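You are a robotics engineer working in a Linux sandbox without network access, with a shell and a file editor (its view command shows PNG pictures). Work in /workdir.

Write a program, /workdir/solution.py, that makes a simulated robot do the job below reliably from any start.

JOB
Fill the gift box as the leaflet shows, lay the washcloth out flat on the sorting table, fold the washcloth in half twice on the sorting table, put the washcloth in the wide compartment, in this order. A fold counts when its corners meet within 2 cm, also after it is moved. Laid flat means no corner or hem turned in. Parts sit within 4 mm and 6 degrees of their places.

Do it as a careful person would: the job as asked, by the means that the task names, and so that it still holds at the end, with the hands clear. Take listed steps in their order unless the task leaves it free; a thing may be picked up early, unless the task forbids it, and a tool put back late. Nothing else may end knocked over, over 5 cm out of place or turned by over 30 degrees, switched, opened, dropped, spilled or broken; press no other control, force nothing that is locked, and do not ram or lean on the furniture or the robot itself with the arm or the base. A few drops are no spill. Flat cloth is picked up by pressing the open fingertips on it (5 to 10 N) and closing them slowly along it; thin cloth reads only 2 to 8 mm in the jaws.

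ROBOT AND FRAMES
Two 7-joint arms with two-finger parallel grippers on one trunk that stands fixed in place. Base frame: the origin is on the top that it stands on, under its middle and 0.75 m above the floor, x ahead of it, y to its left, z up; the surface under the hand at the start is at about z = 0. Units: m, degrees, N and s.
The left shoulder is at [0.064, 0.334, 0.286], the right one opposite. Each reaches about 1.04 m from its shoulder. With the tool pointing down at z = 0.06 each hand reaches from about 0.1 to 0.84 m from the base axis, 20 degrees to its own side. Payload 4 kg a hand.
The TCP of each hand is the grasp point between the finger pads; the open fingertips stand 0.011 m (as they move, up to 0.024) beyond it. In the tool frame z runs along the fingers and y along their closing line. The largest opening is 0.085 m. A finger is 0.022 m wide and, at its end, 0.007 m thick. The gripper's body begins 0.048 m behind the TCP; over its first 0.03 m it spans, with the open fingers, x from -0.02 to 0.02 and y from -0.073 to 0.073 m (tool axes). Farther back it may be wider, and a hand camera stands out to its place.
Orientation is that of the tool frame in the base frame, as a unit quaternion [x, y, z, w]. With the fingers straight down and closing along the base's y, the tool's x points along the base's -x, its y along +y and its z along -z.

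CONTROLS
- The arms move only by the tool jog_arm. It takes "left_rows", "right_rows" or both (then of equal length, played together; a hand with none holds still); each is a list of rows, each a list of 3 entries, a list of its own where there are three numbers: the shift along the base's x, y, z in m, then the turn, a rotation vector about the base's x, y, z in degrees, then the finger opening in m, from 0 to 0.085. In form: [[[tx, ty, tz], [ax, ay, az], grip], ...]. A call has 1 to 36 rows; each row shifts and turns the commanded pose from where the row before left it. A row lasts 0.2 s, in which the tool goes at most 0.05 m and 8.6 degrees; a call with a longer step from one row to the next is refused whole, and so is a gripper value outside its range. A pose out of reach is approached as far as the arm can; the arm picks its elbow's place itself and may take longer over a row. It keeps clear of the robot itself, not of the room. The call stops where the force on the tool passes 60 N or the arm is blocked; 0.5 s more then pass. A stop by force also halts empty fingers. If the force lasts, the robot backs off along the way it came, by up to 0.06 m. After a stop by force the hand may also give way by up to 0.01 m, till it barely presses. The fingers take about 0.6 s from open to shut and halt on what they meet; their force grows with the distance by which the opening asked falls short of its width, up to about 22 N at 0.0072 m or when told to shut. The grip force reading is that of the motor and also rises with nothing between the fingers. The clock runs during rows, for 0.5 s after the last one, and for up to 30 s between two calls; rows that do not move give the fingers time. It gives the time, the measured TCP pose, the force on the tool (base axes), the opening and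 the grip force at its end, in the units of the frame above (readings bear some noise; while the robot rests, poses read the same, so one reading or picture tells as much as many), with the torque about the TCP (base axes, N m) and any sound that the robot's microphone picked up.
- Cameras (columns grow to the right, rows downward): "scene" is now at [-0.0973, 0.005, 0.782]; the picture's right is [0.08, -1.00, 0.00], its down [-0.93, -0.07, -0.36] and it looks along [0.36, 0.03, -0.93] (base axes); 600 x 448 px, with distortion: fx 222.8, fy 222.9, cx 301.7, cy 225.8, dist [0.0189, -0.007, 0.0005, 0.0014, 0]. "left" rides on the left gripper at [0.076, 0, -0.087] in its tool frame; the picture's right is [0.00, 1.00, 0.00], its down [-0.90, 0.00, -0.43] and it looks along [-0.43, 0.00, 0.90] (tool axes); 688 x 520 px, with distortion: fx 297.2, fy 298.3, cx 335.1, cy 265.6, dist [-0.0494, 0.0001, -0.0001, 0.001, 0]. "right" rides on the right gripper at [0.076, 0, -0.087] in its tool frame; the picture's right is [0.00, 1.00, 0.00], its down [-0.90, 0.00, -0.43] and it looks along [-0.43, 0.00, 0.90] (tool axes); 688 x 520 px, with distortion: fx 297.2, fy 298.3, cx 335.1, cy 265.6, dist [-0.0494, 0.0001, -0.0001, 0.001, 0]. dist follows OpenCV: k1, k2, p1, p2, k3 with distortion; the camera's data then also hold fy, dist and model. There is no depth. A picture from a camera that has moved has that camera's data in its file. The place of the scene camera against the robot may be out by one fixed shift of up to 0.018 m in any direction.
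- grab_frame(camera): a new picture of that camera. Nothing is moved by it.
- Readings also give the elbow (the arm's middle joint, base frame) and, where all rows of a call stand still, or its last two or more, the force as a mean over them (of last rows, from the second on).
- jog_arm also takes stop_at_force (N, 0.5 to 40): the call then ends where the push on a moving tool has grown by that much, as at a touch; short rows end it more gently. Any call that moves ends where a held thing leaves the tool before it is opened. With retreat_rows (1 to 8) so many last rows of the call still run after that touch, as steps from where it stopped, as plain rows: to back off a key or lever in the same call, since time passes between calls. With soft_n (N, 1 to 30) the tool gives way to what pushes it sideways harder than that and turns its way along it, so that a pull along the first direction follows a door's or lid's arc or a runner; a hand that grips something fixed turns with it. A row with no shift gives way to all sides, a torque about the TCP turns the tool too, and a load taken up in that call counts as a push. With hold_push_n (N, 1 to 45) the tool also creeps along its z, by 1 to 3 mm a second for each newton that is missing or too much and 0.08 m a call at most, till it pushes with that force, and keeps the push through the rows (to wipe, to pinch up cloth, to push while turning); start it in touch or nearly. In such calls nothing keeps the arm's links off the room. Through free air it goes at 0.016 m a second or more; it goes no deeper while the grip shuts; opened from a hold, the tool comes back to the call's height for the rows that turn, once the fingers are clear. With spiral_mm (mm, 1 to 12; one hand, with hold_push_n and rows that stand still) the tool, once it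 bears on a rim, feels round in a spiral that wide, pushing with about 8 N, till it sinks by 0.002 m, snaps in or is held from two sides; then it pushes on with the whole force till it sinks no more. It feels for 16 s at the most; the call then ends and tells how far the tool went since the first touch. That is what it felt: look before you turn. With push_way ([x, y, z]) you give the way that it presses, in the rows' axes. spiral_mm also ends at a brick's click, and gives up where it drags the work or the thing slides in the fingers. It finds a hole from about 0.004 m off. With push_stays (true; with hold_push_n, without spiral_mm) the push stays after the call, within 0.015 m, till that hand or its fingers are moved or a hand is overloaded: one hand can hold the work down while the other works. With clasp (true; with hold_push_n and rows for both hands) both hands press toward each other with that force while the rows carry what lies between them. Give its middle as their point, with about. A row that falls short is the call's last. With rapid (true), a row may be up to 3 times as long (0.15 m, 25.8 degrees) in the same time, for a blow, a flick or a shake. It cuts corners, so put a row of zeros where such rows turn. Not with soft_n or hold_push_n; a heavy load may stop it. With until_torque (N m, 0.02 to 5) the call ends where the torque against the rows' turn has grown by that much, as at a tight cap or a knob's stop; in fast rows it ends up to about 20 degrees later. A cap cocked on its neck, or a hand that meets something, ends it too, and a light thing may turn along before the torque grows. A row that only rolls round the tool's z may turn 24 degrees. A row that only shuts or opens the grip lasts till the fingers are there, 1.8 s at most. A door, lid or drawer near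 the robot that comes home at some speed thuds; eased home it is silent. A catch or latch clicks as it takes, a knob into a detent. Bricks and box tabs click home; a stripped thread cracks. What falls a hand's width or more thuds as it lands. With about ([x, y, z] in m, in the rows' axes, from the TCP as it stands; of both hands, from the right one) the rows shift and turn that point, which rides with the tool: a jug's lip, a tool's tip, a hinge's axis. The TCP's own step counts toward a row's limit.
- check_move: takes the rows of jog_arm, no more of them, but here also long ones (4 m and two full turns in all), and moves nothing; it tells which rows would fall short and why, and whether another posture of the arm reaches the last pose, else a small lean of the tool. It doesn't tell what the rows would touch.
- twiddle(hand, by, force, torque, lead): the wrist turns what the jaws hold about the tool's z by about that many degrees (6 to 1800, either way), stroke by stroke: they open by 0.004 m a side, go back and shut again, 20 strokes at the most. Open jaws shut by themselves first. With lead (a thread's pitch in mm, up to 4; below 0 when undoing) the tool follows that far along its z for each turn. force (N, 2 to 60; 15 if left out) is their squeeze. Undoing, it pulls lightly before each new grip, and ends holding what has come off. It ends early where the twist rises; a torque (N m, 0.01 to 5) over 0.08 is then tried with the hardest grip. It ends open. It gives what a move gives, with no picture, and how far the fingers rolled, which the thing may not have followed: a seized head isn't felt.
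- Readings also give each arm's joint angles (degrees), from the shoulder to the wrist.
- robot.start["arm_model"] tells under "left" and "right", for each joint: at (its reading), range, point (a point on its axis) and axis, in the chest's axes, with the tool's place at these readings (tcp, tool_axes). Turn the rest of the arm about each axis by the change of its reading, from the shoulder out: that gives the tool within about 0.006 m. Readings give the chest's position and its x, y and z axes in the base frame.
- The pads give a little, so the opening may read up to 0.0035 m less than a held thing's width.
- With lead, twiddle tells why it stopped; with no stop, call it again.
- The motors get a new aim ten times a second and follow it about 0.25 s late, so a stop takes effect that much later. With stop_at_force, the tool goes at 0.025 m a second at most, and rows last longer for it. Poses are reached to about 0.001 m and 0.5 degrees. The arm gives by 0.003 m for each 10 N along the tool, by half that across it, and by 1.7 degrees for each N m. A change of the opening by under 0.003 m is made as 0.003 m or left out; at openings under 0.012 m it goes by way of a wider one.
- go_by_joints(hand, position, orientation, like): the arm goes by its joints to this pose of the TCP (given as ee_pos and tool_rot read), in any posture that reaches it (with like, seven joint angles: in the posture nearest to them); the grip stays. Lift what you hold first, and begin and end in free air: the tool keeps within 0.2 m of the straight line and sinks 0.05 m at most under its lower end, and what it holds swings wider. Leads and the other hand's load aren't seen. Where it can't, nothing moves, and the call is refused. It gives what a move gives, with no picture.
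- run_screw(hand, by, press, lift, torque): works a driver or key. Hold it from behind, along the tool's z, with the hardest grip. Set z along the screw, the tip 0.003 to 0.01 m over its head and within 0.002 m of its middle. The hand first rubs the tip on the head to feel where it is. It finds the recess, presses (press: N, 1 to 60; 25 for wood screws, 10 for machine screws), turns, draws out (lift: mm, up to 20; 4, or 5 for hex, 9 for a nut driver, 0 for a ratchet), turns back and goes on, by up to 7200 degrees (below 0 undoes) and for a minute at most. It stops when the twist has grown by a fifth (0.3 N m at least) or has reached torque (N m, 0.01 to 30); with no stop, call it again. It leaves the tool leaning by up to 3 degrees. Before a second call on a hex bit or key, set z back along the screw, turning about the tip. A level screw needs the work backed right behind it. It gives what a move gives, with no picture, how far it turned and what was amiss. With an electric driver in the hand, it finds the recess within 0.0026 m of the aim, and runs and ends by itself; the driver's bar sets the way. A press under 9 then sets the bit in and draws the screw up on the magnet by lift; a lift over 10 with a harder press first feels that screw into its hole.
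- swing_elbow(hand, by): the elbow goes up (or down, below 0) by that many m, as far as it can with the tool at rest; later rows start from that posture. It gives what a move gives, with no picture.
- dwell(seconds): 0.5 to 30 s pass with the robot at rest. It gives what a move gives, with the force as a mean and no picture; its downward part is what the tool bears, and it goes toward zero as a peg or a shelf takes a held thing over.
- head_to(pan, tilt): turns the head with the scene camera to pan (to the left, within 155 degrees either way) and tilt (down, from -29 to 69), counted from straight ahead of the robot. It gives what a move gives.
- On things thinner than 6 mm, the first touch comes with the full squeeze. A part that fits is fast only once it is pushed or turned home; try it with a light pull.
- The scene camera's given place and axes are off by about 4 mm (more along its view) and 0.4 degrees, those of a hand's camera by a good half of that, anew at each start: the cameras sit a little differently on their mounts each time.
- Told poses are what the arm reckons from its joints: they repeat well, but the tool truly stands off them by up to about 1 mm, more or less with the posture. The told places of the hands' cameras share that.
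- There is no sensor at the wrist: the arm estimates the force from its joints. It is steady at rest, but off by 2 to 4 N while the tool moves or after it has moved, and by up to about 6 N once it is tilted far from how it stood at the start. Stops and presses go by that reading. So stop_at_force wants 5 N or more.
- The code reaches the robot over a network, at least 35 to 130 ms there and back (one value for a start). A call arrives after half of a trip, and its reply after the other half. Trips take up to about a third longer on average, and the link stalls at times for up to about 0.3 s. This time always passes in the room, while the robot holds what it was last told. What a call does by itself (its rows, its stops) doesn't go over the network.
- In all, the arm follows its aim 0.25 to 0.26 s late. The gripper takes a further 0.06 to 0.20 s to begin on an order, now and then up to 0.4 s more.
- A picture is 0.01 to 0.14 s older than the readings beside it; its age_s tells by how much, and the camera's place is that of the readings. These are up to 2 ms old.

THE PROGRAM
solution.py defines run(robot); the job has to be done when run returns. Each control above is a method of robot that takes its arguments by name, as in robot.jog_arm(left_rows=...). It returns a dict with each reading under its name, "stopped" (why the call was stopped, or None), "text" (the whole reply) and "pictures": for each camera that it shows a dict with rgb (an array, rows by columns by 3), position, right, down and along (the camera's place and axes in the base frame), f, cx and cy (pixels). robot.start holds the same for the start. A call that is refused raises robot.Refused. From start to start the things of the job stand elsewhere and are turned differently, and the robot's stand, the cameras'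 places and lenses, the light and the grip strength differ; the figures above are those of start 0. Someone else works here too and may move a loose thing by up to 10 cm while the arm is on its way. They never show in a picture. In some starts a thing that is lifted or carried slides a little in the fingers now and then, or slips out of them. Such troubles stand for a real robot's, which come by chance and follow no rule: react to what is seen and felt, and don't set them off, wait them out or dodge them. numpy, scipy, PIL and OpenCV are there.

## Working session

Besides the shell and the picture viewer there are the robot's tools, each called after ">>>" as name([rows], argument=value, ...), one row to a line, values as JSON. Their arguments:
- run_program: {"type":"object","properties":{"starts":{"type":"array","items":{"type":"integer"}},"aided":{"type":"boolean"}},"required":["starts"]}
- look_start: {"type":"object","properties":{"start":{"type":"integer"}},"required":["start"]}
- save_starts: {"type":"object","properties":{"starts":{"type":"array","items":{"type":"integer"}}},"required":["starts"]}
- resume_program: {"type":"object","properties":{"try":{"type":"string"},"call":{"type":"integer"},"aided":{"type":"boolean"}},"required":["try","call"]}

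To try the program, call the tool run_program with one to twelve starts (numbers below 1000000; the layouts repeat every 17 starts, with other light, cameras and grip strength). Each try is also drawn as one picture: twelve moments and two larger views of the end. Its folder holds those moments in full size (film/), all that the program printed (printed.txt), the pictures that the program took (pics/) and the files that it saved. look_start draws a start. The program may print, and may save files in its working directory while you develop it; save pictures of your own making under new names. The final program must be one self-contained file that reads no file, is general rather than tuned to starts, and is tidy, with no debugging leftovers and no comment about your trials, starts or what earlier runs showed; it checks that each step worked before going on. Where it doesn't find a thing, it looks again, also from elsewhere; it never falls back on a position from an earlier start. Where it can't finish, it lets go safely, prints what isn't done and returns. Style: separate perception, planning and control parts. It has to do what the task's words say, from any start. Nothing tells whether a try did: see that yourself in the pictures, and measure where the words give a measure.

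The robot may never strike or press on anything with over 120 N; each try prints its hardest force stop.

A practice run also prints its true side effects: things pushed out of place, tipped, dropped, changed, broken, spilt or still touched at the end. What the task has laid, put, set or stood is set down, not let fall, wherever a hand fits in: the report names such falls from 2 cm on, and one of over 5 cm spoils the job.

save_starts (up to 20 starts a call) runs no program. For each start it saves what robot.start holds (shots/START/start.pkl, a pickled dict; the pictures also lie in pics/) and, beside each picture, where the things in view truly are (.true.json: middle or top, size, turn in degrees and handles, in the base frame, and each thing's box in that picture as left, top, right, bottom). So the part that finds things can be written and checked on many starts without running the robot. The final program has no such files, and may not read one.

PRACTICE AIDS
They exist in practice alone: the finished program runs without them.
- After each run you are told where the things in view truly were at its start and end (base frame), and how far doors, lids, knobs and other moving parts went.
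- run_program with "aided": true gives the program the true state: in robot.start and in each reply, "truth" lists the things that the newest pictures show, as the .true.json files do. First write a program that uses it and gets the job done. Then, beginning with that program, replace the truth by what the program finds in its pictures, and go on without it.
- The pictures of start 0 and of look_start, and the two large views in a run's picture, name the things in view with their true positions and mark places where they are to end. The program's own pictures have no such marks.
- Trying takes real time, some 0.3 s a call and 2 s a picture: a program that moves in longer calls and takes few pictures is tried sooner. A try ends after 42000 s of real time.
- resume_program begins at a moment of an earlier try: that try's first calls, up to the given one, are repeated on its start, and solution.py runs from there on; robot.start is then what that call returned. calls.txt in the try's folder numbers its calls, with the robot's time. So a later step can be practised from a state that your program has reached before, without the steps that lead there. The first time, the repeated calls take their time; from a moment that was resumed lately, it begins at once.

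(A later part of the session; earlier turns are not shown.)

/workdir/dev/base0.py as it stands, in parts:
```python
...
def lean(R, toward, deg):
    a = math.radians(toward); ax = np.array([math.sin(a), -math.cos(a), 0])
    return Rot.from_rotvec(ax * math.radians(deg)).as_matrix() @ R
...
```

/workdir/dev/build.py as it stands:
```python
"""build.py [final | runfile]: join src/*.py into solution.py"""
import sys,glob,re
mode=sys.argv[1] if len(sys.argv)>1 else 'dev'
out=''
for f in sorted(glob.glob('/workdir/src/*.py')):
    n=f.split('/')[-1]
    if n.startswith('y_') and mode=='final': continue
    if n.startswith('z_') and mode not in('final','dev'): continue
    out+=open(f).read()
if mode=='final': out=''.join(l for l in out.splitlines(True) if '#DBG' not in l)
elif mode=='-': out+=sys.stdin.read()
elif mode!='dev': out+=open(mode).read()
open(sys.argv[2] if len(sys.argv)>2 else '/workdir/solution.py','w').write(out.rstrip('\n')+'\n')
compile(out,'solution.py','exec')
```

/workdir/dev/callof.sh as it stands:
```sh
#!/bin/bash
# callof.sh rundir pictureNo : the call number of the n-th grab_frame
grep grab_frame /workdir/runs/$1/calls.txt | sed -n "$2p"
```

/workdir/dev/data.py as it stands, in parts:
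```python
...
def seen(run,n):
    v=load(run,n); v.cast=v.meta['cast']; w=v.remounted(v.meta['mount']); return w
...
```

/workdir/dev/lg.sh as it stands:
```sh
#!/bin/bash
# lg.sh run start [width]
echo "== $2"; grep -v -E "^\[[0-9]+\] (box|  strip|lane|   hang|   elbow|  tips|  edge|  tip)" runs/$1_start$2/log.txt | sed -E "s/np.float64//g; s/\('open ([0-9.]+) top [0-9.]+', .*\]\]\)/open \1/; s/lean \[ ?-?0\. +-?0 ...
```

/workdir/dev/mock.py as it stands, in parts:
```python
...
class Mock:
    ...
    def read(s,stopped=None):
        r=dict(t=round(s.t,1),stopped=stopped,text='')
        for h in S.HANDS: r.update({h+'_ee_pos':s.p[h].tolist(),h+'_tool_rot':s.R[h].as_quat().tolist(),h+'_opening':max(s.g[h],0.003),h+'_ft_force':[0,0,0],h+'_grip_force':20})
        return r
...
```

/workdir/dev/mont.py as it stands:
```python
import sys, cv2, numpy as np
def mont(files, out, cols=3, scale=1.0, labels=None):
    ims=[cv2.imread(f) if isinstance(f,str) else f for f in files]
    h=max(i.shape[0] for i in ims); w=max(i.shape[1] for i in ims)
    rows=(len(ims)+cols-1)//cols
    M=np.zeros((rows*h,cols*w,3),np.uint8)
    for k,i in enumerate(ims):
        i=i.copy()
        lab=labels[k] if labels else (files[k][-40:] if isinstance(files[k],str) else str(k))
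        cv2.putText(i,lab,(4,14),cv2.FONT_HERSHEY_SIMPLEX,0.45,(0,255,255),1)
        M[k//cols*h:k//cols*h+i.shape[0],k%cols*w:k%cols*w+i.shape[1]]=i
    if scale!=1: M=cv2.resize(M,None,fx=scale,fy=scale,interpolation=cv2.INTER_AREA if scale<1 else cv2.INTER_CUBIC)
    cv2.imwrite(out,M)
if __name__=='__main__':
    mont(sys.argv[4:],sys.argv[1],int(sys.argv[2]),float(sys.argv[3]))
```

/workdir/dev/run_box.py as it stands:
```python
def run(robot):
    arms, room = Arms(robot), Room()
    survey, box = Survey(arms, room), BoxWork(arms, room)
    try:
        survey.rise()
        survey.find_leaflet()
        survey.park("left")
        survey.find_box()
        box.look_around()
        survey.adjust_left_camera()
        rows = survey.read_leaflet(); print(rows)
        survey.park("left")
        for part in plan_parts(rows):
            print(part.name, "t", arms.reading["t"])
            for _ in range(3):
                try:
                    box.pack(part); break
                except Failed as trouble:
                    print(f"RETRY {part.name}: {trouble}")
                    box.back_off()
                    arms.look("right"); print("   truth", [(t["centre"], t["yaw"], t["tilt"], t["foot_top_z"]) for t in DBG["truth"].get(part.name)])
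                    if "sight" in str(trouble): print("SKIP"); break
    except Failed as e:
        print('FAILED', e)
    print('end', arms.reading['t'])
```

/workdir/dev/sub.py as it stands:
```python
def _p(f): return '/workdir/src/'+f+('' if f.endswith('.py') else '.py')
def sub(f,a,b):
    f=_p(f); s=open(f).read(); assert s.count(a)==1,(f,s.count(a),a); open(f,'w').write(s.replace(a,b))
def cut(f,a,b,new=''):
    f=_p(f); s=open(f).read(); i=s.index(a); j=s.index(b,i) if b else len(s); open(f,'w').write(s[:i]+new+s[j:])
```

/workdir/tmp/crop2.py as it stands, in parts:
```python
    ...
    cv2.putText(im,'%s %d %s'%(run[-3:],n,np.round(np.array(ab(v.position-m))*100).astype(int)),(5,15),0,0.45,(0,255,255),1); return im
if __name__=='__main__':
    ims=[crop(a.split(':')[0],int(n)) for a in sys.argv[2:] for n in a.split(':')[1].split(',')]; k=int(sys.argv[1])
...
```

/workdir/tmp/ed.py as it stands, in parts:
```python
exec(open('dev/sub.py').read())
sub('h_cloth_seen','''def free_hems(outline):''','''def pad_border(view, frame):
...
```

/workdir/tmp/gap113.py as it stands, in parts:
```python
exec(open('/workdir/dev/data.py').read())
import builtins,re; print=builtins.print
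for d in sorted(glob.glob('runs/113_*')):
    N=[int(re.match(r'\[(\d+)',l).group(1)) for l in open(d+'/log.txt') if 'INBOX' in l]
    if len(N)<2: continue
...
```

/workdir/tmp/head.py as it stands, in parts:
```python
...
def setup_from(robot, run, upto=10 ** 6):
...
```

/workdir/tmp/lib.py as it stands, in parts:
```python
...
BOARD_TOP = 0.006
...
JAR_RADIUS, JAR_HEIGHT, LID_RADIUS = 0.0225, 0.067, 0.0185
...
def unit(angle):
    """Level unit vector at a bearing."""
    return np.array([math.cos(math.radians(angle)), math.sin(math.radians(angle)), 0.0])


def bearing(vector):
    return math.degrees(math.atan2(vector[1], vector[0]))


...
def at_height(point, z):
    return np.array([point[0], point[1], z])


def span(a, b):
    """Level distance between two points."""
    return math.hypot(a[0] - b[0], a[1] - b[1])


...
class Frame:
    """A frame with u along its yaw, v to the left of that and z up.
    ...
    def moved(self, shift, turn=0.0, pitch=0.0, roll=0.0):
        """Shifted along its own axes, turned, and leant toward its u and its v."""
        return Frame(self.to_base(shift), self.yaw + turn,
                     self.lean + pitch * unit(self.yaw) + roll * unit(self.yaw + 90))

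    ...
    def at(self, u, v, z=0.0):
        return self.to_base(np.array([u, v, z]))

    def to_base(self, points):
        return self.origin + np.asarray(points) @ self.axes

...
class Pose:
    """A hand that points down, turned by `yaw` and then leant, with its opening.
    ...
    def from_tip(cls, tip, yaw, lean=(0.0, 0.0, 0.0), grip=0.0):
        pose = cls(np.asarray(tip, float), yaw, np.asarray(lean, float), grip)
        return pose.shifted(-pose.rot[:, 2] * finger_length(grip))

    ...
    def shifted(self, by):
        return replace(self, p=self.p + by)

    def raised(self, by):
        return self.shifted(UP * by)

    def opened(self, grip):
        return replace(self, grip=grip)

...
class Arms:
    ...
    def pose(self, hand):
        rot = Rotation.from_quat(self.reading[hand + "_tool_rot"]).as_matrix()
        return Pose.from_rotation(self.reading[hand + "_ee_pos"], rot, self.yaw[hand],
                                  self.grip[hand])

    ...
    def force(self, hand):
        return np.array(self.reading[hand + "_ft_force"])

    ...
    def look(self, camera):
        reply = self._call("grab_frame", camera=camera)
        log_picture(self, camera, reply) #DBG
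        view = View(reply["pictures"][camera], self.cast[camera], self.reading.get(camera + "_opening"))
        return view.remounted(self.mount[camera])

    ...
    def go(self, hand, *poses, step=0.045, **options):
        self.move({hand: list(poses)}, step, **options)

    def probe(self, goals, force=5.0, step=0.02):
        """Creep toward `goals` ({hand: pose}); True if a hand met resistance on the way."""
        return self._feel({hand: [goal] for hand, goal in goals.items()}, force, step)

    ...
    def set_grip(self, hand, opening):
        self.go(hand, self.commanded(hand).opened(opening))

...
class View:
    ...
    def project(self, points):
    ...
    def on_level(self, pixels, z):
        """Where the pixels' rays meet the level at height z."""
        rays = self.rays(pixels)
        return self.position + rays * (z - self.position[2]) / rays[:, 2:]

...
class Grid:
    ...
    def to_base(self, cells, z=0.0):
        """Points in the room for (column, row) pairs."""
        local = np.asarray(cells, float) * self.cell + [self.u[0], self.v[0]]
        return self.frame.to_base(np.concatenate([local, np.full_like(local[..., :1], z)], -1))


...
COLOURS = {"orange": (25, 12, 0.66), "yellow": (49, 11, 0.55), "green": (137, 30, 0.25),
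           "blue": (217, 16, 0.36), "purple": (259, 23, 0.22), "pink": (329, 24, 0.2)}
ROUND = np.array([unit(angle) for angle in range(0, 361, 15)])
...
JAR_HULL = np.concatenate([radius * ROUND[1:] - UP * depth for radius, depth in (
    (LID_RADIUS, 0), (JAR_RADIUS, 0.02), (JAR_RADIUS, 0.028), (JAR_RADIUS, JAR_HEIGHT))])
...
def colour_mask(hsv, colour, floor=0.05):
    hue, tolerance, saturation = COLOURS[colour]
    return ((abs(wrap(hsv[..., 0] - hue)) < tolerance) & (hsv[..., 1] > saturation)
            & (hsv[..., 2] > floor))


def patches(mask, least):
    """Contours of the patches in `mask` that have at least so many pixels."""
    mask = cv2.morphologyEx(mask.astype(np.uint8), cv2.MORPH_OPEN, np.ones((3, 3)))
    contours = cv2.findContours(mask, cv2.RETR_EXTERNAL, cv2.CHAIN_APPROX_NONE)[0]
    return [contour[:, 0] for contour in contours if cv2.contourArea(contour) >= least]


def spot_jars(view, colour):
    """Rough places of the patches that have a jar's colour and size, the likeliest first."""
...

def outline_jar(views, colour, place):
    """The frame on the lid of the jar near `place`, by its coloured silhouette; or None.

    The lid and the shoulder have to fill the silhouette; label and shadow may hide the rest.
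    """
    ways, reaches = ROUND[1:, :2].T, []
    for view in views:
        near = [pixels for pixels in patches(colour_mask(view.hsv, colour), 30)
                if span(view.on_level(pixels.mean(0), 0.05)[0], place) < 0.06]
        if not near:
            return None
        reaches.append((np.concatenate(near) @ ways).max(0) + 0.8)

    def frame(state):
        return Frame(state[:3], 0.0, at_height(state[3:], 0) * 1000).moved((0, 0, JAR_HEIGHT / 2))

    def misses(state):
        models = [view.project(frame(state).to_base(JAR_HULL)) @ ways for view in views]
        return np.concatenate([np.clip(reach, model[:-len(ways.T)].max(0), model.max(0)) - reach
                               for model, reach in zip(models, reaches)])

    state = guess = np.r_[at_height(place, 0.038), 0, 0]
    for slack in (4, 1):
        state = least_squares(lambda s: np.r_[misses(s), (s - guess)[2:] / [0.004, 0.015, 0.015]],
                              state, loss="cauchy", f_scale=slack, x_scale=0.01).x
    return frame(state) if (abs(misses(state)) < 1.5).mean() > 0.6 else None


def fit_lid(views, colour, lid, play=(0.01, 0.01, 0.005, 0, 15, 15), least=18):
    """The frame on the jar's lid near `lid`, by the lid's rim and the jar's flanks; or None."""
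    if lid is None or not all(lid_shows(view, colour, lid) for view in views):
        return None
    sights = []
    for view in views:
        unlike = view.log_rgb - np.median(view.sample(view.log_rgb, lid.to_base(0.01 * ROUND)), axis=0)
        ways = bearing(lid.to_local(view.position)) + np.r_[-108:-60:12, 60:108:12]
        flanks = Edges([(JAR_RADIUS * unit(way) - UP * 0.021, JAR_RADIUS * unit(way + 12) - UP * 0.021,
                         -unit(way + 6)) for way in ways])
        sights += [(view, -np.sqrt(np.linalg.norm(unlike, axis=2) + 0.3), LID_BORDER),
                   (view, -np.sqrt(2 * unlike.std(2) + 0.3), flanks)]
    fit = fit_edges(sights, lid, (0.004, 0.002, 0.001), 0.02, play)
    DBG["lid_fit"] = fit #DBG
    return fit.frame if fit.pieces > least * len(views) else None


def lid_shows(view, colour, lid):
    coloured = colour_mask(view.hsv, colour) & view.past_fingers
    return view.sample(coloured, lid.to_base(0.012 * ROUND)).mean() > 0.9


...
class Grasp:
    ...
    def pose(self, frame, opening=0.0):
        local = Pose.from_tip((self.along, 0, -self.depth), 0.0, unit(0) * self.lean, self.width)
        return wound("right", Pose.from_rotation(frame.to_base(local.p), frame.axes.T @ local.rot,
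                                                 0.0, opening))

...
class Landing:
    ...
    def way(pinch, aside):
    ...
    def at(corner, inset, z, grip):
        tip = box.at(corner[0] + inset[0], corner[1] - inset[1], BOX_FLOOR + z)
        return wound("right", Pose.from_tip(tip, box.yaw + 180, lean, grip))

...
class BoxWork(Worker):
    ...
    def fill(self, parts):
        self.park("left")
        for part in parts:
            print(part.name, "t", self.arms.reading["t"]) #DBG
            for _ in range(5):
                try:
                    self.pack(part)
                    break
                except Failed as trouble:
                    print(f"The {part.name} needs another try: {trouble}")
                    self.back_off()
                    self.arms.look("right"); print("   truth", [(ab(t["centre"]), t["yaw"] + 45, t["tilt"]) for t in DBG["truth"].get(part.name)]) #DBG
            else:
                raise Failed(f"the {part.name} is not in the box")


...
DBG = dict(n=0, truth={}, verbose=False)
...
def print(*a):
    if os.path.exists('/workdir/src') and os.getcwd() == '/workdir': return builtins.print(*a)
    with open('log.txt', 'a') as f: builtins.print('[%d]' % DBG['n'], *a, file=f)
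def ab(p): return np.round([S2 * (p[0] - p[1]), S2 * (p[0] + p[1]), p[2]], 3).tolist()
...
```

View /workdir/tmp/m.jpg

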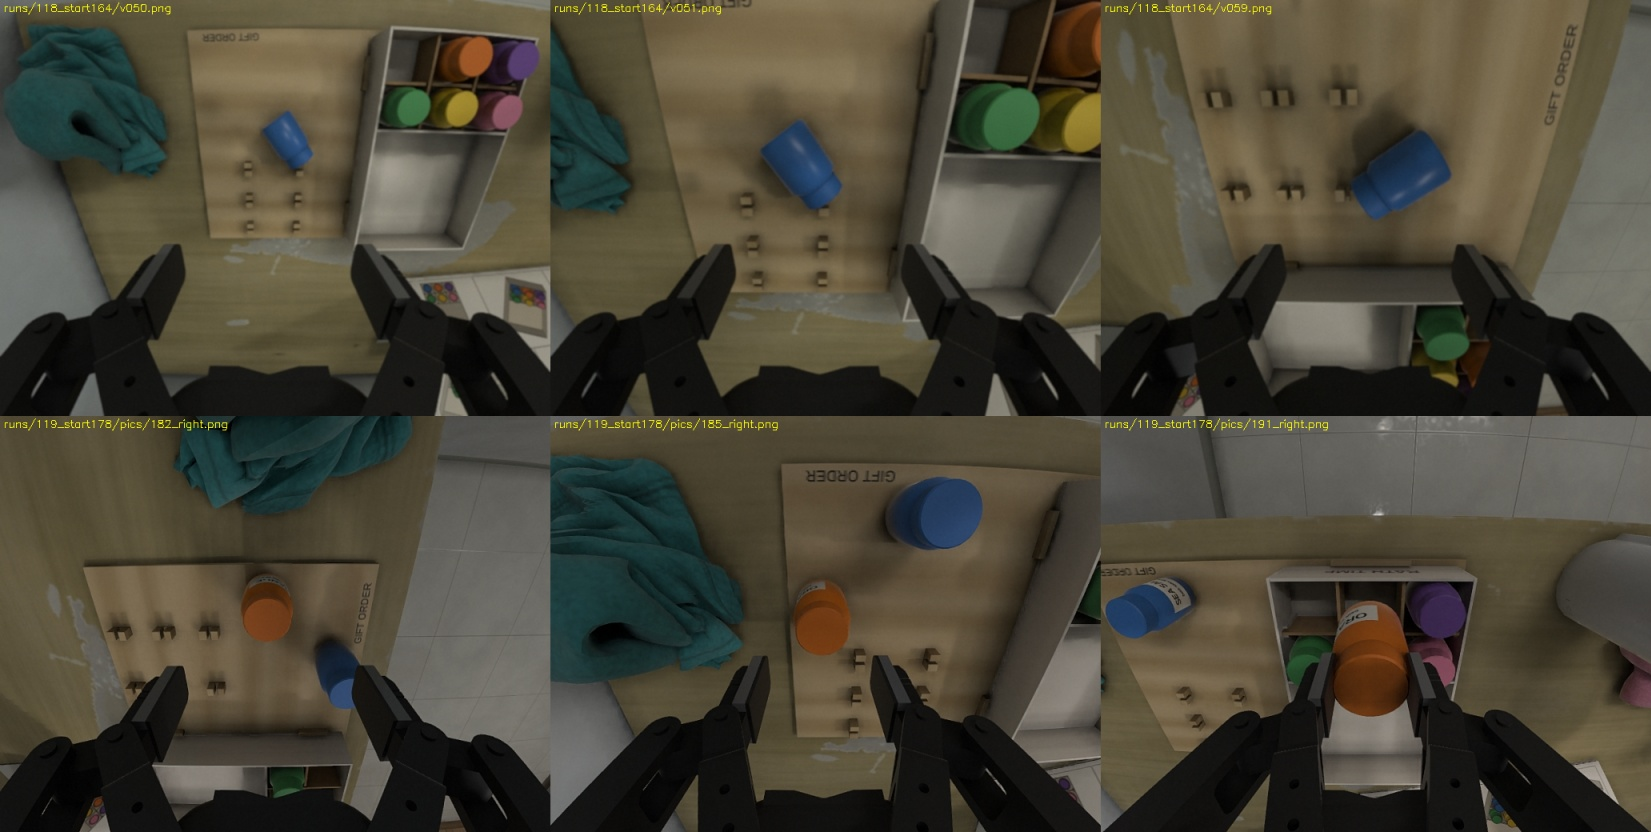

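```bash
cd /workdir; cp -r src tmp/src_ctx15; python3 - <<'E'
exec(open('dev/sub.py').read())
cut('f_parts','def outline_jar','def fit_lid','''def outline_jar(views, colour, place):
    """The frame on the lid of the jar near `place`, by its coloured silhouette; or None.

    The lid and the shoulder have to fill the silhouette; label and shadow may hide the rest.
    A jar that does not fit well upright is also tried lying, whichever way.
    """
    ways, reaches = ROUND[1:, :2].T, []
    for view in views:
        near = [pixels for pixels in patches(colour_mask(view.hsv, colour), 30)
                if span(view.on_level(pixels.mean(0), 0.05)[0], place) < 0.06]
        if not near:
            return None
        reaches.append((np.concatenate(near) @ ways).max(0) + 0.8)

    def frame(state):
        return Frame(state[:3], 0.0, at_height(state[3:], 0) * 1000).moved((0, 0, JAR_HEIGHT / 2))

    def misses(state):
        models = [view.project(frame(state).to_base(JAR_HULL)) @ ways for view in views]
        return np.concatenate([np.clip(reach, model[:-len(ways.T)].max(0), model.max(0)) - reach
                               for model, reach in zip(models, reaches)])

    def fit(centre, lean):
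        state = guess = np.r_[centre, lean[:2] / 1000]
        for slack in (4, 1):
            state = least_squares(lambda s: np.r_[misses(s), (s - guess)[2:] / [0.004, 0.015, 0.015]],
                                  state, loss="cauchy", f_scale=slack, x_scale=0.01).x
        return (abs(misses(state)) < 1.5).mean(), frame(state)

    share, lid = fit(at_height(place, 0.038), np.zeros(3))
    DBG["shares"] = [(share, lid.tilt)] #DBG
    if share < 0.9:
        centre = views[0].on_level(2 * ways @ reaches[0] / len(ways.T), BOARD_TOP + JAR_RADIUS)[0]
        lying = max((fit(centre, 90 * unit(way)) for way in range(0, 360, 60)), key=lambda pair: pair[0])
        DBG["shares"].append((lying[0], lying[1].tilt)) #DBG
        if lying[0] > max(0.8, share + 0.1):
            return lying[1]
    return lid if share > 0.6 else None


''')
E
cat > tmp/lie.py <<'E'
exec(open('/workdir/dev/data.py').read())
import builtins,re,time; print=builtins.print
def test(run,ns,col):
    for n in ns:
        v=seen(run,n); t=v.T.get(col+' jar')
        if not t or v.meta['camera']!='right': continue
        t=t[0]; c=np.array(t['centre']); pl=sorted(spot_jars(v,col),key=lambda p:span(p,c))
        if not pl: print(n,'no spot'); continue
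        t0=time.time(); lid=outline_jar([v],col,pl[0])
        print(n,col,t['tilt'],np.round(np.array(DBG['shares'])*[100,1]).astype(int).tolist(),lid and ((lid.at(0,0,-.0335)-c)*1e3,round(bearing(lid.lean)),lid_shows(v,col,lid)),'%.1fs'%(time.time()-t0))
if __name__=='__main__':
    test('118_start164',range(49,78),'blue')
E
python3 tmp/lie.py
```

```text
49 blue 90 [[79, 45], [88, 114]] (array([-61.6,  -5.2,  49. ]), -20, np.False_) 0.2s
50 blue 90 [[100, 48]] (array([-0.2, -2.2,  8.2]), 81, np.True_) 0.0s
51 blue 90 [[96, 98]] (array([-0.5, -1.9,  7.1]), 82, np.True_) 0.1s
52 blue 90 [[100, 47]] (array([5. , 4.1, 8.7]), -83, np.True_) 0.0s
53 blue 90 [[83, 37], [96, 90]] (array([ 0.5,  1.2, -2.5]), 80, np.True_) 0.3s
54 blue 90 [[62, 100], [100, 90]] (array([ 0.3,  0.8, -0.7]), 80, np.True_) 0.3s
55 blue 90 [[100, 72]] (array([-4. ,  2.4,  9. ]), -108, np.True_) 0.1s
56 blue 90 [[79, 32], [100, 91]] (array([ 0.8,  1.6, -2.8]), 79, np.True_) 0.3s
57 blue 90 [[100, 18]] (array([ 0.1, -6.5,  8.6]), 49, np.True_) 0.0s
58 blue 90 [[71, 41], [96, 94]] (array([ 1. ,  1.1, -1.6]), 81, np.True_) 0.2s
59 blue 90 [[75, 69], [100, 90]] (array([ 0.2,  0.7, -0.5]), 80, np.True_) 0.2s
60 blue 90 [[54, 70], [100, 91]] (array([-0.1,  0.6, -0.6]), 79, np.True_) 0.3s
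61 blue 90 [[96, 48]] (array([ 0.4, -2.1,  7.6]), 80, np.True_) 0.0s
62 blue 90 [[75, 47], [100, 96]] (array([-0. ,  1.2, -1.9]), 77, np.True_) 0.3s
63 blue 90 [[100, 46]] (array([5.2, 4.4, 8.9]), -83, np.True_) 0.0s
64 blue 90 [[83, 37], [96, 90]] (array([ 0.3,  1.3, -2.3]), 80, np.True_) 0.2s
65 blue 90 [[58, 67], [100, 90]] (array([ 0.3,  0.8, -0.6]), 80, np.True_) 0.3s
66 blue 90 [[92, 58]] (array([ 2.4, -2.4,  7.1]), 70, np.True_) 0.0s
67 blue 90 [[100, 47]] (array([ 0.2, -2.4,  8.1]), 81, np.True_) 0.0s
68 blue 90 [[79, 47], [100, 93]] (array([ 0.9,  1. , -1.7]), 80, np.True_) 0.3s
69 blue 90 [[100, 47]] (array([5.3, 4. , 8.6]), -83, np.True_) 0.0s
70 blue 90 [[83, 37], [96, 91]] (array([ 0.7,  1. , -1.9]), 79, np.True_) 0.2s
71 blue 90 [[100, 72]] (array([-4.2,  2.3,  9. ]), -107, np.True_) 0.0s
72 blue 90 [[96, 88]] (array([ 2.2,  3.6, -6.3]), 81, np.True_) 0.0s
73 blue 90 [[96, 18]] (array([ 0.3, -6.8,  8.5]), 49, np.True_) 0.0s
74 blue 90 [[75, 43], [100, 93]] (array([ 0.9,  1.1, -2.3]), 80, np.True_) 0.2s
75 blue 90 [[79, 38], [100, 93]] (array([ 0.6,  1.1, -1.9]), 80, np.True_) 0.3s
76 blue 90 [[83, 43], [96, 92]] (array([ 1.1,  1. , -1.8]), 81, np.True_) 0.2s
77 blue 90 [[79, 53], [100, 90]] (array([-0.2,  0.8, -0.7]), 79, np.True_) 0.2s
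```

```bash
cd /workdir; cat > tmp/lie2.py <<'E'
exec(open('/workdir/dev/data.py').read())
import builtins,re,time; print=builtins.print
tot=bad=0
for d in sorted(glob.glob('runs/118_*')):
    run=d[5:]; L=open(d+'/log.txt').read()
    N=sorted({int(x) for x in re.findall(r'\[(\d+)\]   (?:lid|rough)',L)})
    if '164' in run: N=[n for n in N if n<49]
    for n in N:
        v=seen(run,n)
        if v.meta['camera']!='right': continue
        for col in COLOURS:
            t=v.T.get(col+' jar')
            if not t: continue
            t=t[0]; c=np.array(t['centre']); pl=[p for p in spot_jars(v,col) if span(p,c)<0.05]
            if not pl or t['foot_top_z'][0]>0.008: continue
            lid=outline_jar([v],col,pl[0]); tot+=1
            if lid and lid.tilt>50 and t['tilt']<30:
                bad+=1; print(run,n,col,np.round(np.array(DBG['shares'])*[100,1]).astype(int).tolist(),(lid.at(0,0,-.0335)-c)*1e3,lid_shows(v,col,lid),'d %.2f'%math.dist(v.position,c), v.project(c).round())
print(tot,bad)
E
python3 tmp/lie2.py | tail -40
```

```text
118_start164 9 green [[100, 70]] [ 1.4  3.1 -1.7] True d 0.40 [280. 321.]
118_start164 42 blue [[75, 5], [88, 96]] [-15.5   6.2 -11.9] False d 0.27 [435. 335.]
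118_start165 22 purple [[88, 13], [100, 81]] [-20.1  13.4 -13.3] False d 0.27 [422. 321.]
118_start165 26 blue [[96, 96]] [-1.   3.2 -0.4] False d 0.25 [457. 283.]
118_start165 41 orange [[100, 94]] [-5.8 -4.4 -0.4] True d 0.22 [337. 245.]
118_start166 22 purple [[83, 13], [96, 103]] [-17.3   8.4 -13.1] False d 0.27 [419. 320.]
118_start167 9 orange [[100, 95]] [ 0.4 -3.5 -2.5] True d 0.40 [396. 323.]
118_start167 9 green [[96, 68]] [ 1.9  0.5 -1.2] True d 0.41 [273. 325.]
118_start167 13 orange [[79, 4], [100, 179]] [-0.4 -6.5 -6.7] True d 0.40 [396. 323.]
118_start167 13 green [[100, 64]] [ 0.8  0.8 -1.3] True d 0.41 [273. 325.]
118_start167 17 orange [[88, 4], [100, 177]] [-0.5 -5.3 -5.8] True d 0.40 [396. 322.]
118_start167 22 yellow [[79, 55], [92, 158]] [ -3.3 -12.6 -32.2] False d 0.24 [512.  16.]
118_start167 22 purple [[83, 11], [96, 105]] [-12.7   4.6  -8.4] False d 0.26 [423. 305.]
118_start168 37 green [[67, 214], [71, 112]] [ 20.5  -6.5 -94.7] False d 0.22 [289.  -0.]
118_start168 37 purple [[62, 110], [75, 136]] [  8.2 -32.9 -62.2] False d 0.22 [423.   0.]
118_start169 9 green [[100, 75]] [ 0.4  1.6 -2.2] True d 0.41 [282. 325.]
118_start169 9 pink [[100, 85]] [-0.9  0.7 -2. ] True d 0.40 [339. 325.]
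118_start169 13 pink [[100, 80]] [ 0.2  1.3 -2. ] True d 0.40 [339. 325.]
118_start169 22 purple [[79, 9], [92, 90]] [-23.5   2.  -11.1] False d 0.28 [453. 314.]
118_start170 9 orange [[71, 7], [88, 77]] [-3.5 -7.2 -9.1] False d 0.42 [424. 321.]
118_start170 13 orange [[71, 8], [88, 75]] [-3.5 -6.7 -9.1] False d 0.42 [425. 322.]
118_start170 16 orange [[71, 7], [88, 74]] [-3.2 -5.  -9.1] False d 0.42 [426. 321.]
118_start170 16 pink [[100, 164]] [-2.7 -1.7 -0.1] True d 0.40 [336. 324.]
118_start170 21 orange [[67, 9], [88, 76]] [-3.1 -6.4 -9.1] False d 0.42 [425. 320.]
118_start170 21 pink [[96, 164]] [-2.3 -1.7  0.2] True d 0.40 [335. 324.]
118_start171 9 green [[100, 69]] [ 2.   1.6 -1.8] True d 0.41 [283. 323.]
118_start171 9 pink [[100, 66]] [ 1.7  1.6 -2.2] True d 0.40 [339. 323.]
118_start171 13 orange [[100, 177]] [ 0.8  1.5 -2. ] True d 0.40 [417. 311.]
118_start171 42 orange [[75, 98], [100, 96]] [ 5.  -5.9 -1. ] True d 0.22 [338. 239.]
118_start172 13 green [[100, 74]] [ 1.   1.8 -1.2] True d 0.40 [287. 324.]
118_start172 22 purple [[88, 13], [100, 96]] [-13.2   6.2 -10.6] False d 0.27 [426. 319.]
118_start173 21 yellow [[79, 12], [92, 110]] [-4.   4.7 10.6] True d 0.23 [163.  56.]
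118_start173 26 green [[79, 78], [83, 79]] [  1.1 139.8 -86.8] False d 0.34 [521. 366.]
118_start174 9 green [[100, 74]] [ 0.6  1.5 -1.8] True d 0.40 [279. 326.]
118_start174 22 purple [[67, 45], [88, 89]] [-5.5 15.5 -9.8] False d 0.28 [449. 330.]
118_start174 22 pink [[96, 95]] [ 6.6 -6.2  5.7] True d 0.22 [335. 239.]
118_start175 14 orange [[96, 87]] [-2.  -1.6 -2.3] True d 0.41 [394. 324.]
118_start175 23 purple [[83, 11], [96, 70]] [-16.    9.  -12.9] False d 0.27 [420. 318.]
118_start175 38 purple [[83, 3], [96, 168]] [-26.   -1.2 -27.2] False d 0.28 [465. 320.]
691 39
```

```bash
cd /workdir; for f in $(ls -d runs/*/ | awk -F/ '$2>="070"'); do if [ -f $f/log.txt ] && grep -q "^\[[0-9]*\] long strip t" $f/log.txt; then echo -n "."; grep -H "another try" $f/log.txt | sed -E 's/runs.//; s/.log.txt//; s/needs another try//; s/stopped in row [0-9]+ .right hand.://; s/; the commanded.*//' | head -3 | cut -c1-110; fi; done; dev/lg.sh 118 170 150 | sed -n '1,60p'
```

```text
..096_start137/:[12] The long strip : it does not go in
096_start137/:[25] The long strip : the long strip is not in sight
096_start137/:[36] The long strip : the long strip is not in sight
......096_start145/:[32] The yellow jar : it does not stand in its place
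096_start145/:[48] The purple jar : it is not in the fingers
096_start145/:[56] The purple jar : the purple jar is not in sight
.096_start146/:[10] The long strip :  the held thing left the tool
096_start146/:[23] The long strip : the long strip is not in sight
096_start146/:[36] The long strip : the long strip is not in sight
..096_start150/:[37] The green jar : it does not stand in its place
096_start150/:[46] The purple jar : it is not in the fingers
..113_start152/:[18] The short strip : it catches on the rim
.113_start153/:[32] The yellow jar : it does not stand in its place
113_start153/:[48] The purple jar : it is not in the fingers
...113_start156/:[12] The long strip : it does not go in
113_start156/:[15] The long strip : the right arm fell short
113_start156/:[21] The long strip : it catches on the rim
..113_start158/:[18] The short strip :  the held thing left the tool
113_start158/:[24] The short strip : it catches on the rim
113_start158/:[42] The green jar :  the held thing left the tool
..113_start160/:[34] The yellow jar : it does not stand in its place
...113_start163/:[17] The short strip : it catches on the rim
113_start163/:[38] The yellow jar : it does not stand in its place
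.118_start164/:[48] The blue jar :  the held thing left the tool
118_start164/:[59] The blue jar : no room to take the blue jar
118_start164/:[65] The blue jar : no room to take the blue jar
....118_start168/:[34] The yellow jar : it does not stand in its place
..118_start170/:[14] The short strip :  the held thing left the tool
118_start170/:[19] The short strip : it does not go in
118_start170/:[26] The short strip : it catches on the rim
.....118_start175/:[34] The green jar : it is not in the fingers
== 170
 6.81690437e-03 1.93685357e-04]
[8] long strip t 37.0
[9] rough [0.3, -0.2, 0.0] y0.1 t0/0.0@45 28
[10] fine [0.2, 0.3, 0.0] y0.2 t0/0.0@45 28
[10] grasp long strip Grasp(along=0.0, depth=0.024, lean=0, width=0.003, wide=0.013600000000000001) yaws 135 135 room 0.0120 0.0163
[10] gripped 0.0026 [0.4 0.8 1.4]
[11] box (array([ 0. , -0.1, 0. ]), '0.02', 65)
[11] above [-0.7, 0.2, 0.1] y0.1 t0/0.2@103 op 0.0026
[11] trim [ 0.1 -0.6 0.4] -0.04 -> [ 0.1 -0.6 0.4] -0.15
[11] seat -0.0000 0 0 [1.6 0.3 1.3] False
[11] end off [-0.3 -0.3 -0. ] 0.15
[12] box (array([-0.3, -0.2, 0. ]), '0.12', 78)
[12] placed [-1.0, 0.3, -0.0] y-0.1 t0/0.0@45 True (np.int64(18), np.float32(0.104004644))
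[12] short strip t 69.0
[13] rough [0.2, -0.7, 0.0] y0.5 t0/0.0@45 20
[14] fine [-0.3, -0.2, 0.0] y0.3 t0/0.0@45 20
[14] grasp short strip Grasp(along=0.026, depth=0.015232678788814622, lean=-4, width=0.003, wide=0.013600000000000001) yaws 135 45 room 0.0120 0.0130
[14] gripped 0.0026 [ 0. 0.7 -0.1]
[14] jog right t 84.5 [0.712, -0.04, 0.136] goal [0.713, -0.04, 0.142] yaw 134/135 F [0.4 0.6 0.7] op 0.0 stopped in row 4 (right hand): the held thin
[14] The short strip needs another try: stopped in row 4 (right hand): the held thing left the tool
[15] truth [([0.738, -0.04, 0.028], 0.0, 0), ([0.74, 0.01, 0.028], 0.0, 0)]
[16] rough [0.0, -0.3, 0.0] y0.0 t0/0.0@45 20
[17] fine [-0.1, 0.5, 0.0] y0.3 t0/0.0@45 20
[17] grasp short strip Grasp(along=0.026, depth=0.015232678788814622, lean=-4, width=0.003, wide=0.013600000000000001) yaws 135 45 room 0.0084 0.0130
[17] gripped 0.0026 [0. 0.4 1.8]
[18] box (array([ 0.1, -0.3, 0. ]), '-0.06', 54)
[18] above [-0.7, 0.2, -2.9] y-0.2 t4/0.3@-129 op 0.0026
[18] trim [-0.4 0.3 0.1] 0.18 -> [ 0.3 -0.4 -0.2] -0.18
[18] seat 0.0232 0 0 [ 0.1 0.6 -0.4] True
[18] seat 0.0221 0 0 [-0.1 0.5 0.7] True
[18] seat 0.0239 0 0.001 [-0.4 -0.2 0.4] True
[18] seat 0.0220 0 -0.001 [-0.2 0.6 0.3] True
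[18] seat 0.0217 0.001 0 [-0.4 0.4 -0.2] True
[18] seat 0.0209 -0.001 0 [0.5 1.3 2.3] True
[18] seat 0.0195 0 0.002 [-0.1 0.1 -1. ] True
[18] seat 0.0172 0 -0.002 [-0.6 0.9 0. ] True
[19] handed back 0.004799909532416838 [-0.6, -0.2, -2.9] y0.3 t3/0.2@213 op 0.0026
[19] The short strip needs another try: it does not go in
[20] truth [([0.738, -0.04, 0.028], 0.0, 0), ([0.74, 0.01, 0.028], 0.0, 0)]
[21] rough [-0.7, -0.0, 0.0] y0.2 t0/0.0@45 20
[22] fine [-0.3, 1.0, 0.0] y0.1 t0/0.0@45 20
[22] grasp short strip Grasp(along=0.026, depth=0.015232678788814622, lean=-4, width=0.003, wide=0.013600000000000001) yaws 135 45 room 0.0079 0.0130
[22] gripped 0.0026 [0.2 0.2 0.7]
[23] box None
[24] above [0.1, 0.2, -0.3] y-0.3 t4/3.8@-92 op 0.0026
[25] caught True [-0.7, -0.0, 0.3] y-0.3 t5/4.7@-96 op 0.0026
[26] handed back 0.01189987795996586 [-0.8, 0.0, 0.1] y-0.1 t0/0.0@211 op 0.0026
[26] The short strip needs another try: it catches on the rim
[27] truth [([0.745, -0.051, 0.034], -6.0, 9), ([0.74, 0.01, 0.028], 0.0, 0)]
[28] rough [-0.5, 0.1, 0.0] y0.0 t0/0.0@45 20
[29] fine [-0.5, 0.4, 0.0] y0.1 t0/0.0@45 20
[29] grasp short strip Grasp(along=0.026, depth=0.015232678788814622, lean=-4, width=0.003, wide=0.013600000000000001) yaws 135 39 room 0.0120 0.0130
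[29] gripped 0.0026 [0.7 0.6 1.6]
[30] box None
[31] above [-0.2, -0.4, -0.9] y-0.3 t4/3.7@-93 op 0.0026
[32] caught True [-0.6, -0.7, 0.2] y-0.4 t4/4.3@-97 op 0.0026
[33] handed back 0.001099996683933499 [-0.0, 0.3, 0.0] y-0.2 t1/0.4@45 op 0.0026
[33] The short strip needs another try: it catches on the rim
[34] truth [([0.745, -0.051, 0.034], -6.0, 9), ([0.738, 0.01, 0.028], 0.0, 0)]
```

```bash
cd /workdir; dev/callof.sh 118_start170 18; n=$(dev/callof.sh 118_start170 18 | cut -d' ' -f1); sed -n "$n,$((n+26))p" runs/118_start170/calls.txt | tr '\n' ';'; head -3 runs/118_start170/calls.txt; grep -h " seat " runs/11[38]_*/log.txt runs/096*/log.txt | awk '$3>0.01{print $1,$3,$4,$5}' | tr '\n' ';'; grep -c " seat " runs/11[38]_*/log.txt | head -30 | tr '\n' ' '
```

```text
60 103.9 s grab_frame
60 103.9 s grab_frame;61 105.1 s jog_arm;62 106.3 s jog_arm;63 107.5 s jog_arm;64 108.3 s jog_arm;65 111.3 s jog_arm;66 112.6 s jog_arm;67 113.6 s jog_arm;68 114.9 s jog_arm;69 115.9 s jog_arm;70 117.7 s jog_arm;71 118.7 s jog_arm;72 120.2 s jog_arm;73 121.2 s jog_arm;74 122.9 s jog_arm;75 123.8 s jog_arm;76 125.6 s jog_arm;77 126.6 s jog_arm;78 128.5 s jog_arm;79 132.5 s jog_arm;80 135.1 s jog_arm;81 135.2 s grab_frame;82 137.1 s jog_arm;83 138.3 s jog_arm;84 138.4 s grab_frame;85 141.4 s jog_arm;86 141.5 s grab_frame;1 0.8 s jog_arm
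2 7.1 s jog_arm
3 7.2 s grab_frame
[19] 0.0166 0 0;[11] 0.0285 0 0;[11] 0.0287 0 0;[18] 0.0232 0 0;[18] 0.0221 0 0;[18] 0.0239 0 0.001;[18] 0.0220 0 -0.001;[18] 0.0217 0.001 0;[18] 0.0209 -0.001 0;[18] 0.0195 0 0.002;[18] 0.0172 0 -0.002;[19] 0.0169 0 0;[11] 0.0349 0 0;[11] 0.0282 0 0;[11] 0.0248 0 0.001;[11] 0.0228 0 -0.001;[11] 0.0238 0.001 0;[11] 0.0251 -0.001 0;[11] 0.0262 0 0.002;[11] 0.0179 0 -0.002;[16] 0.0169 0 0;[47] 0.0191 0 0;[47] 0.0190 0 0;[47] 0.0191 0 0.001;[47] 0.0188 0 -0.001;[47] 0.0193 0.001 0;[47] 0.0192 -0.001 0;[47] 0.0189 0 0.002;runs/113_start152/log.txt:9 runs/113_start153/log.txt:10 runs/113_start154/log.txt:9 runs/113_start155/log.txt:10 runs/113_start156/log.txt:2 runs/113_start157/log.txt:9 runs/113_start158/log.txt:9 runs/113_start159/log.txt:9 runs/113_start160/log.txt:10 runs/113_start161/log.txt:9 runs/113_start162/log.txt:9 runs/113_start163/log.txt:10 runs/118_start164/log.txt:8 runs/118_start165/log.txt:9 runs/118_start166/log.txt:9 runs/118_start167/log.txt:9 runs/118_start168/log.txt:10 runs/118_start169/log.txt:9 runs/118_start170/log.txt:9 runs/118_start171/log.txt:9 runs/118_start172/log.txt:10 runs/118_start173/log.txt:9 runs/118_start174/log.txt:9 runs/118_start175/log.txt:9 
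```

```bash
cd /workdir; cat > tmp/r30.py <<'E'

def run(robot):
    arms, room, w = setup_from(robot, '118_start170', 18)
    def show(tag):
        arms.look("right")
        print(tag, [(ab(t['centre']), t['yaw'] + 45, t['tilt'], t['foot_top_z']) for n in ('short strip', 'gift box') for t in DBG['truth'][n] if ab(t['centre'])[0] < 0.65], ab(arms.pose("right").tip), arms.force("right"))
    try:
        arms.grip["right"] = 0.0
        show('held')
        p = arms.pose("right")
        arms.set_grip("right", 0.013); show('loose')
        arms.go("right", p.opened(0.013).raised(0.04)); show('up')
        for along in (0.0, -0.06, 0.0, -0.06):
            q = p.shifted(unit(p.yaw) * along).opened(0.0)
            arms.go("right", q.raised(0.03))
            arms.probe({"right": Pose.from_tip(at_height(q.tip, 0.051), q.yaw, q.lean)}, 7.0, 0.003); show('press %.2f' % along)
            arms.go("right", q.raised(0.03))
    except Exception:
        import traceback; print('CRASH', traceback.format_exc()[-400:])
E
cat tmp/head.py tmp/r30.py | python3 dev/build.py -
```

```text
(no output)
```

>>> resume_program(try="118_start170", call=66, aided=true)

```text
start 170: the program ran to its end; ended at 135 s after 21 calls; force stops 0; side effects: none; picture: runs/122_start170/film.png
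truly, at the start (base frame, m): long strip middle [0.566, -0.481, 0.028], turned -45.0 degrees; short strip middle [0.495, -0.552, 0.028], turned -45.0 degrees; short strip middle [0.53, -0.516, 0.028], turned -45.0 degrees; pink jar middle [0.453, -0.598, 0.04], turned -7.0 degrees; yellow jar middle [0.417, -0.744, 0.037], turned 25.0 degrees; green jar middle [0.4, -0.544, 0.04], turned -32.0 degrees; purple jar middle [0.346, -0.598, 0.04], turned -107.0 degrees; orange jar middle [0.539, -0.68, 0.037], turned 95.0 degrees; blue jar middle [0.4, -0.651, 0.04], turned -82.0 degrees; washcloth middle [0.089, -0.157, 0.021], its own corners [[0.121, -0.195, 0.003], [0.082, -0.085, 0.005], [0.023, -0.172, 0.03], [0.092, -0.267, 0.003]], 28% lying open; sorting table top [0.362, -0.189, 0.0], turned -45.0 degrees; wide compartment top [0.365, -0.381, 0.01], turned -45.0 degrees; gift leaflet middle [0.389, -0.051, 0.133], turned -35.0 degrees; gift box middle [0.327, -0.419, 0.031], turned -45.0 degrees; gift board middle [0.407, -0.499, 0.01], turned -45.0 degrees
truly, at the end (base frame, m): long strip middle [0.266, -0.482, 0.03], turned -45.0 degrees; short strip middle [0.246, -0.461, 0.03], turned -135.0 degrees; short strip middle [0.53, -0.516, 0.028], turned -45.0 degrees; pink jar middle [0.453, -0.598, 0.04], turned -8.0 degrees; green jar middle [0.4, -0.545, 0.04], turned -33.0 degrees; purple jar middle [0.346, -0.598, 0.04], turned -108.0 degrees; orange jar middle [0.539, -0.681, 0.037], turned 95.0 degrees; blue jar middle [0.399, -0.651, 0.04], turned -83.0 degrees; washcloth middle [0.089, -0.157, 0.021], its own corners [[0.121, -0.195, 0.003], [0.082, -0.085, 0.005], [0.023, -0.172, 0.03], [0.092, -0.267, 0.003]], 28% lying open; sorting table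 top [0.362, -0.189, 0.0], turned -45.0 degrees; wide compartment top [0.365, -0.381, 0.01], turned -45.0 degrees; gift box middle [0.327, -0.419, 0.031], turned -45.0 degrees; gift board middle [0.407, -0.499, 0.01], turned -45.0 degrees; gift leaflet middle [0.389, -0.051, 0.133], turned -35.0 degrees
truly, parts that move: right drawer of the table slides from 0 (shut) to 310 (open) mm: 0 at the start, 0 to 0 on the way, 0 at the end
```

```bash
cd /workdir; cat $(ls -d runs/*/ | tail -1)/log.txt | tail -12
```

```text
[0]   strip [0.237, -0.053, 0.0] [0.032 0.036 0.032]
[1] held [([0.499, -0.153, 0.049], -90.0, 3, [0.026, 0.072]), ([0.528, -0.065, 0.031], 0.0, 0, [0.006, 0.056])] [0.5, -0.128, 0.057] [-0.1  0.5  0.7]
[2] loose [([0.5, -0.153, 0.03], -90.0, 0, [0.01, 0.05]), ([0.528, -0.065, 0.031], 0.0, 0, [0.006, 0.056])] [0.499, -0.128, 0.057] [-0.1  0.3  0.4]
[3] up [([0.5, -0.153, 0.03], -90.0, 0, [0.01, 0.05]), ([0.528, -0.065, 0.031], 0.0, 0, [0.006, 0.056])] [0.5, -0.128, 0.097] [0.3 0.4 0.5]
[4] press 0.00 [([0.5, -0.153, 0.03], -90.0, 0, [0.01, 0.05]), ([0.528, -0.065, 0.031], 0.0, 0, [0.006, 0.056])] [0.499, -0.127, 0.051] [0.4 0.3 0.6]
[5] press -0.06 [([0.5, -0.152, 0.03], -90.0, 0, [0.01, 0.05]), ([0.528, -0.065, 0.031], 0.0, 0, [0.006, 0.056])] [0.5, -0.187, 0.05] [0.3 1.3 0.8]
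[6] press 0.00 [([0.5, -0.152, 0.03], -90.0, 0, [0.01, 0.05]), ([0.528, -0.065, 0.031], 0.0, 0, [0.006, 0.056])] [0.5, -0.127, 0.05] [0.7 1.  1.8]
[7] press -0.06 [([0.5, -0.152, 0.03], -90.0, 0, [0.01, 0.05]), ([0.528, -0.065, 0.031], 0.0, 0, [0.006, 0.056])] [0.5, -0.187, 0.05] [0.1 0.4 3.4]
```

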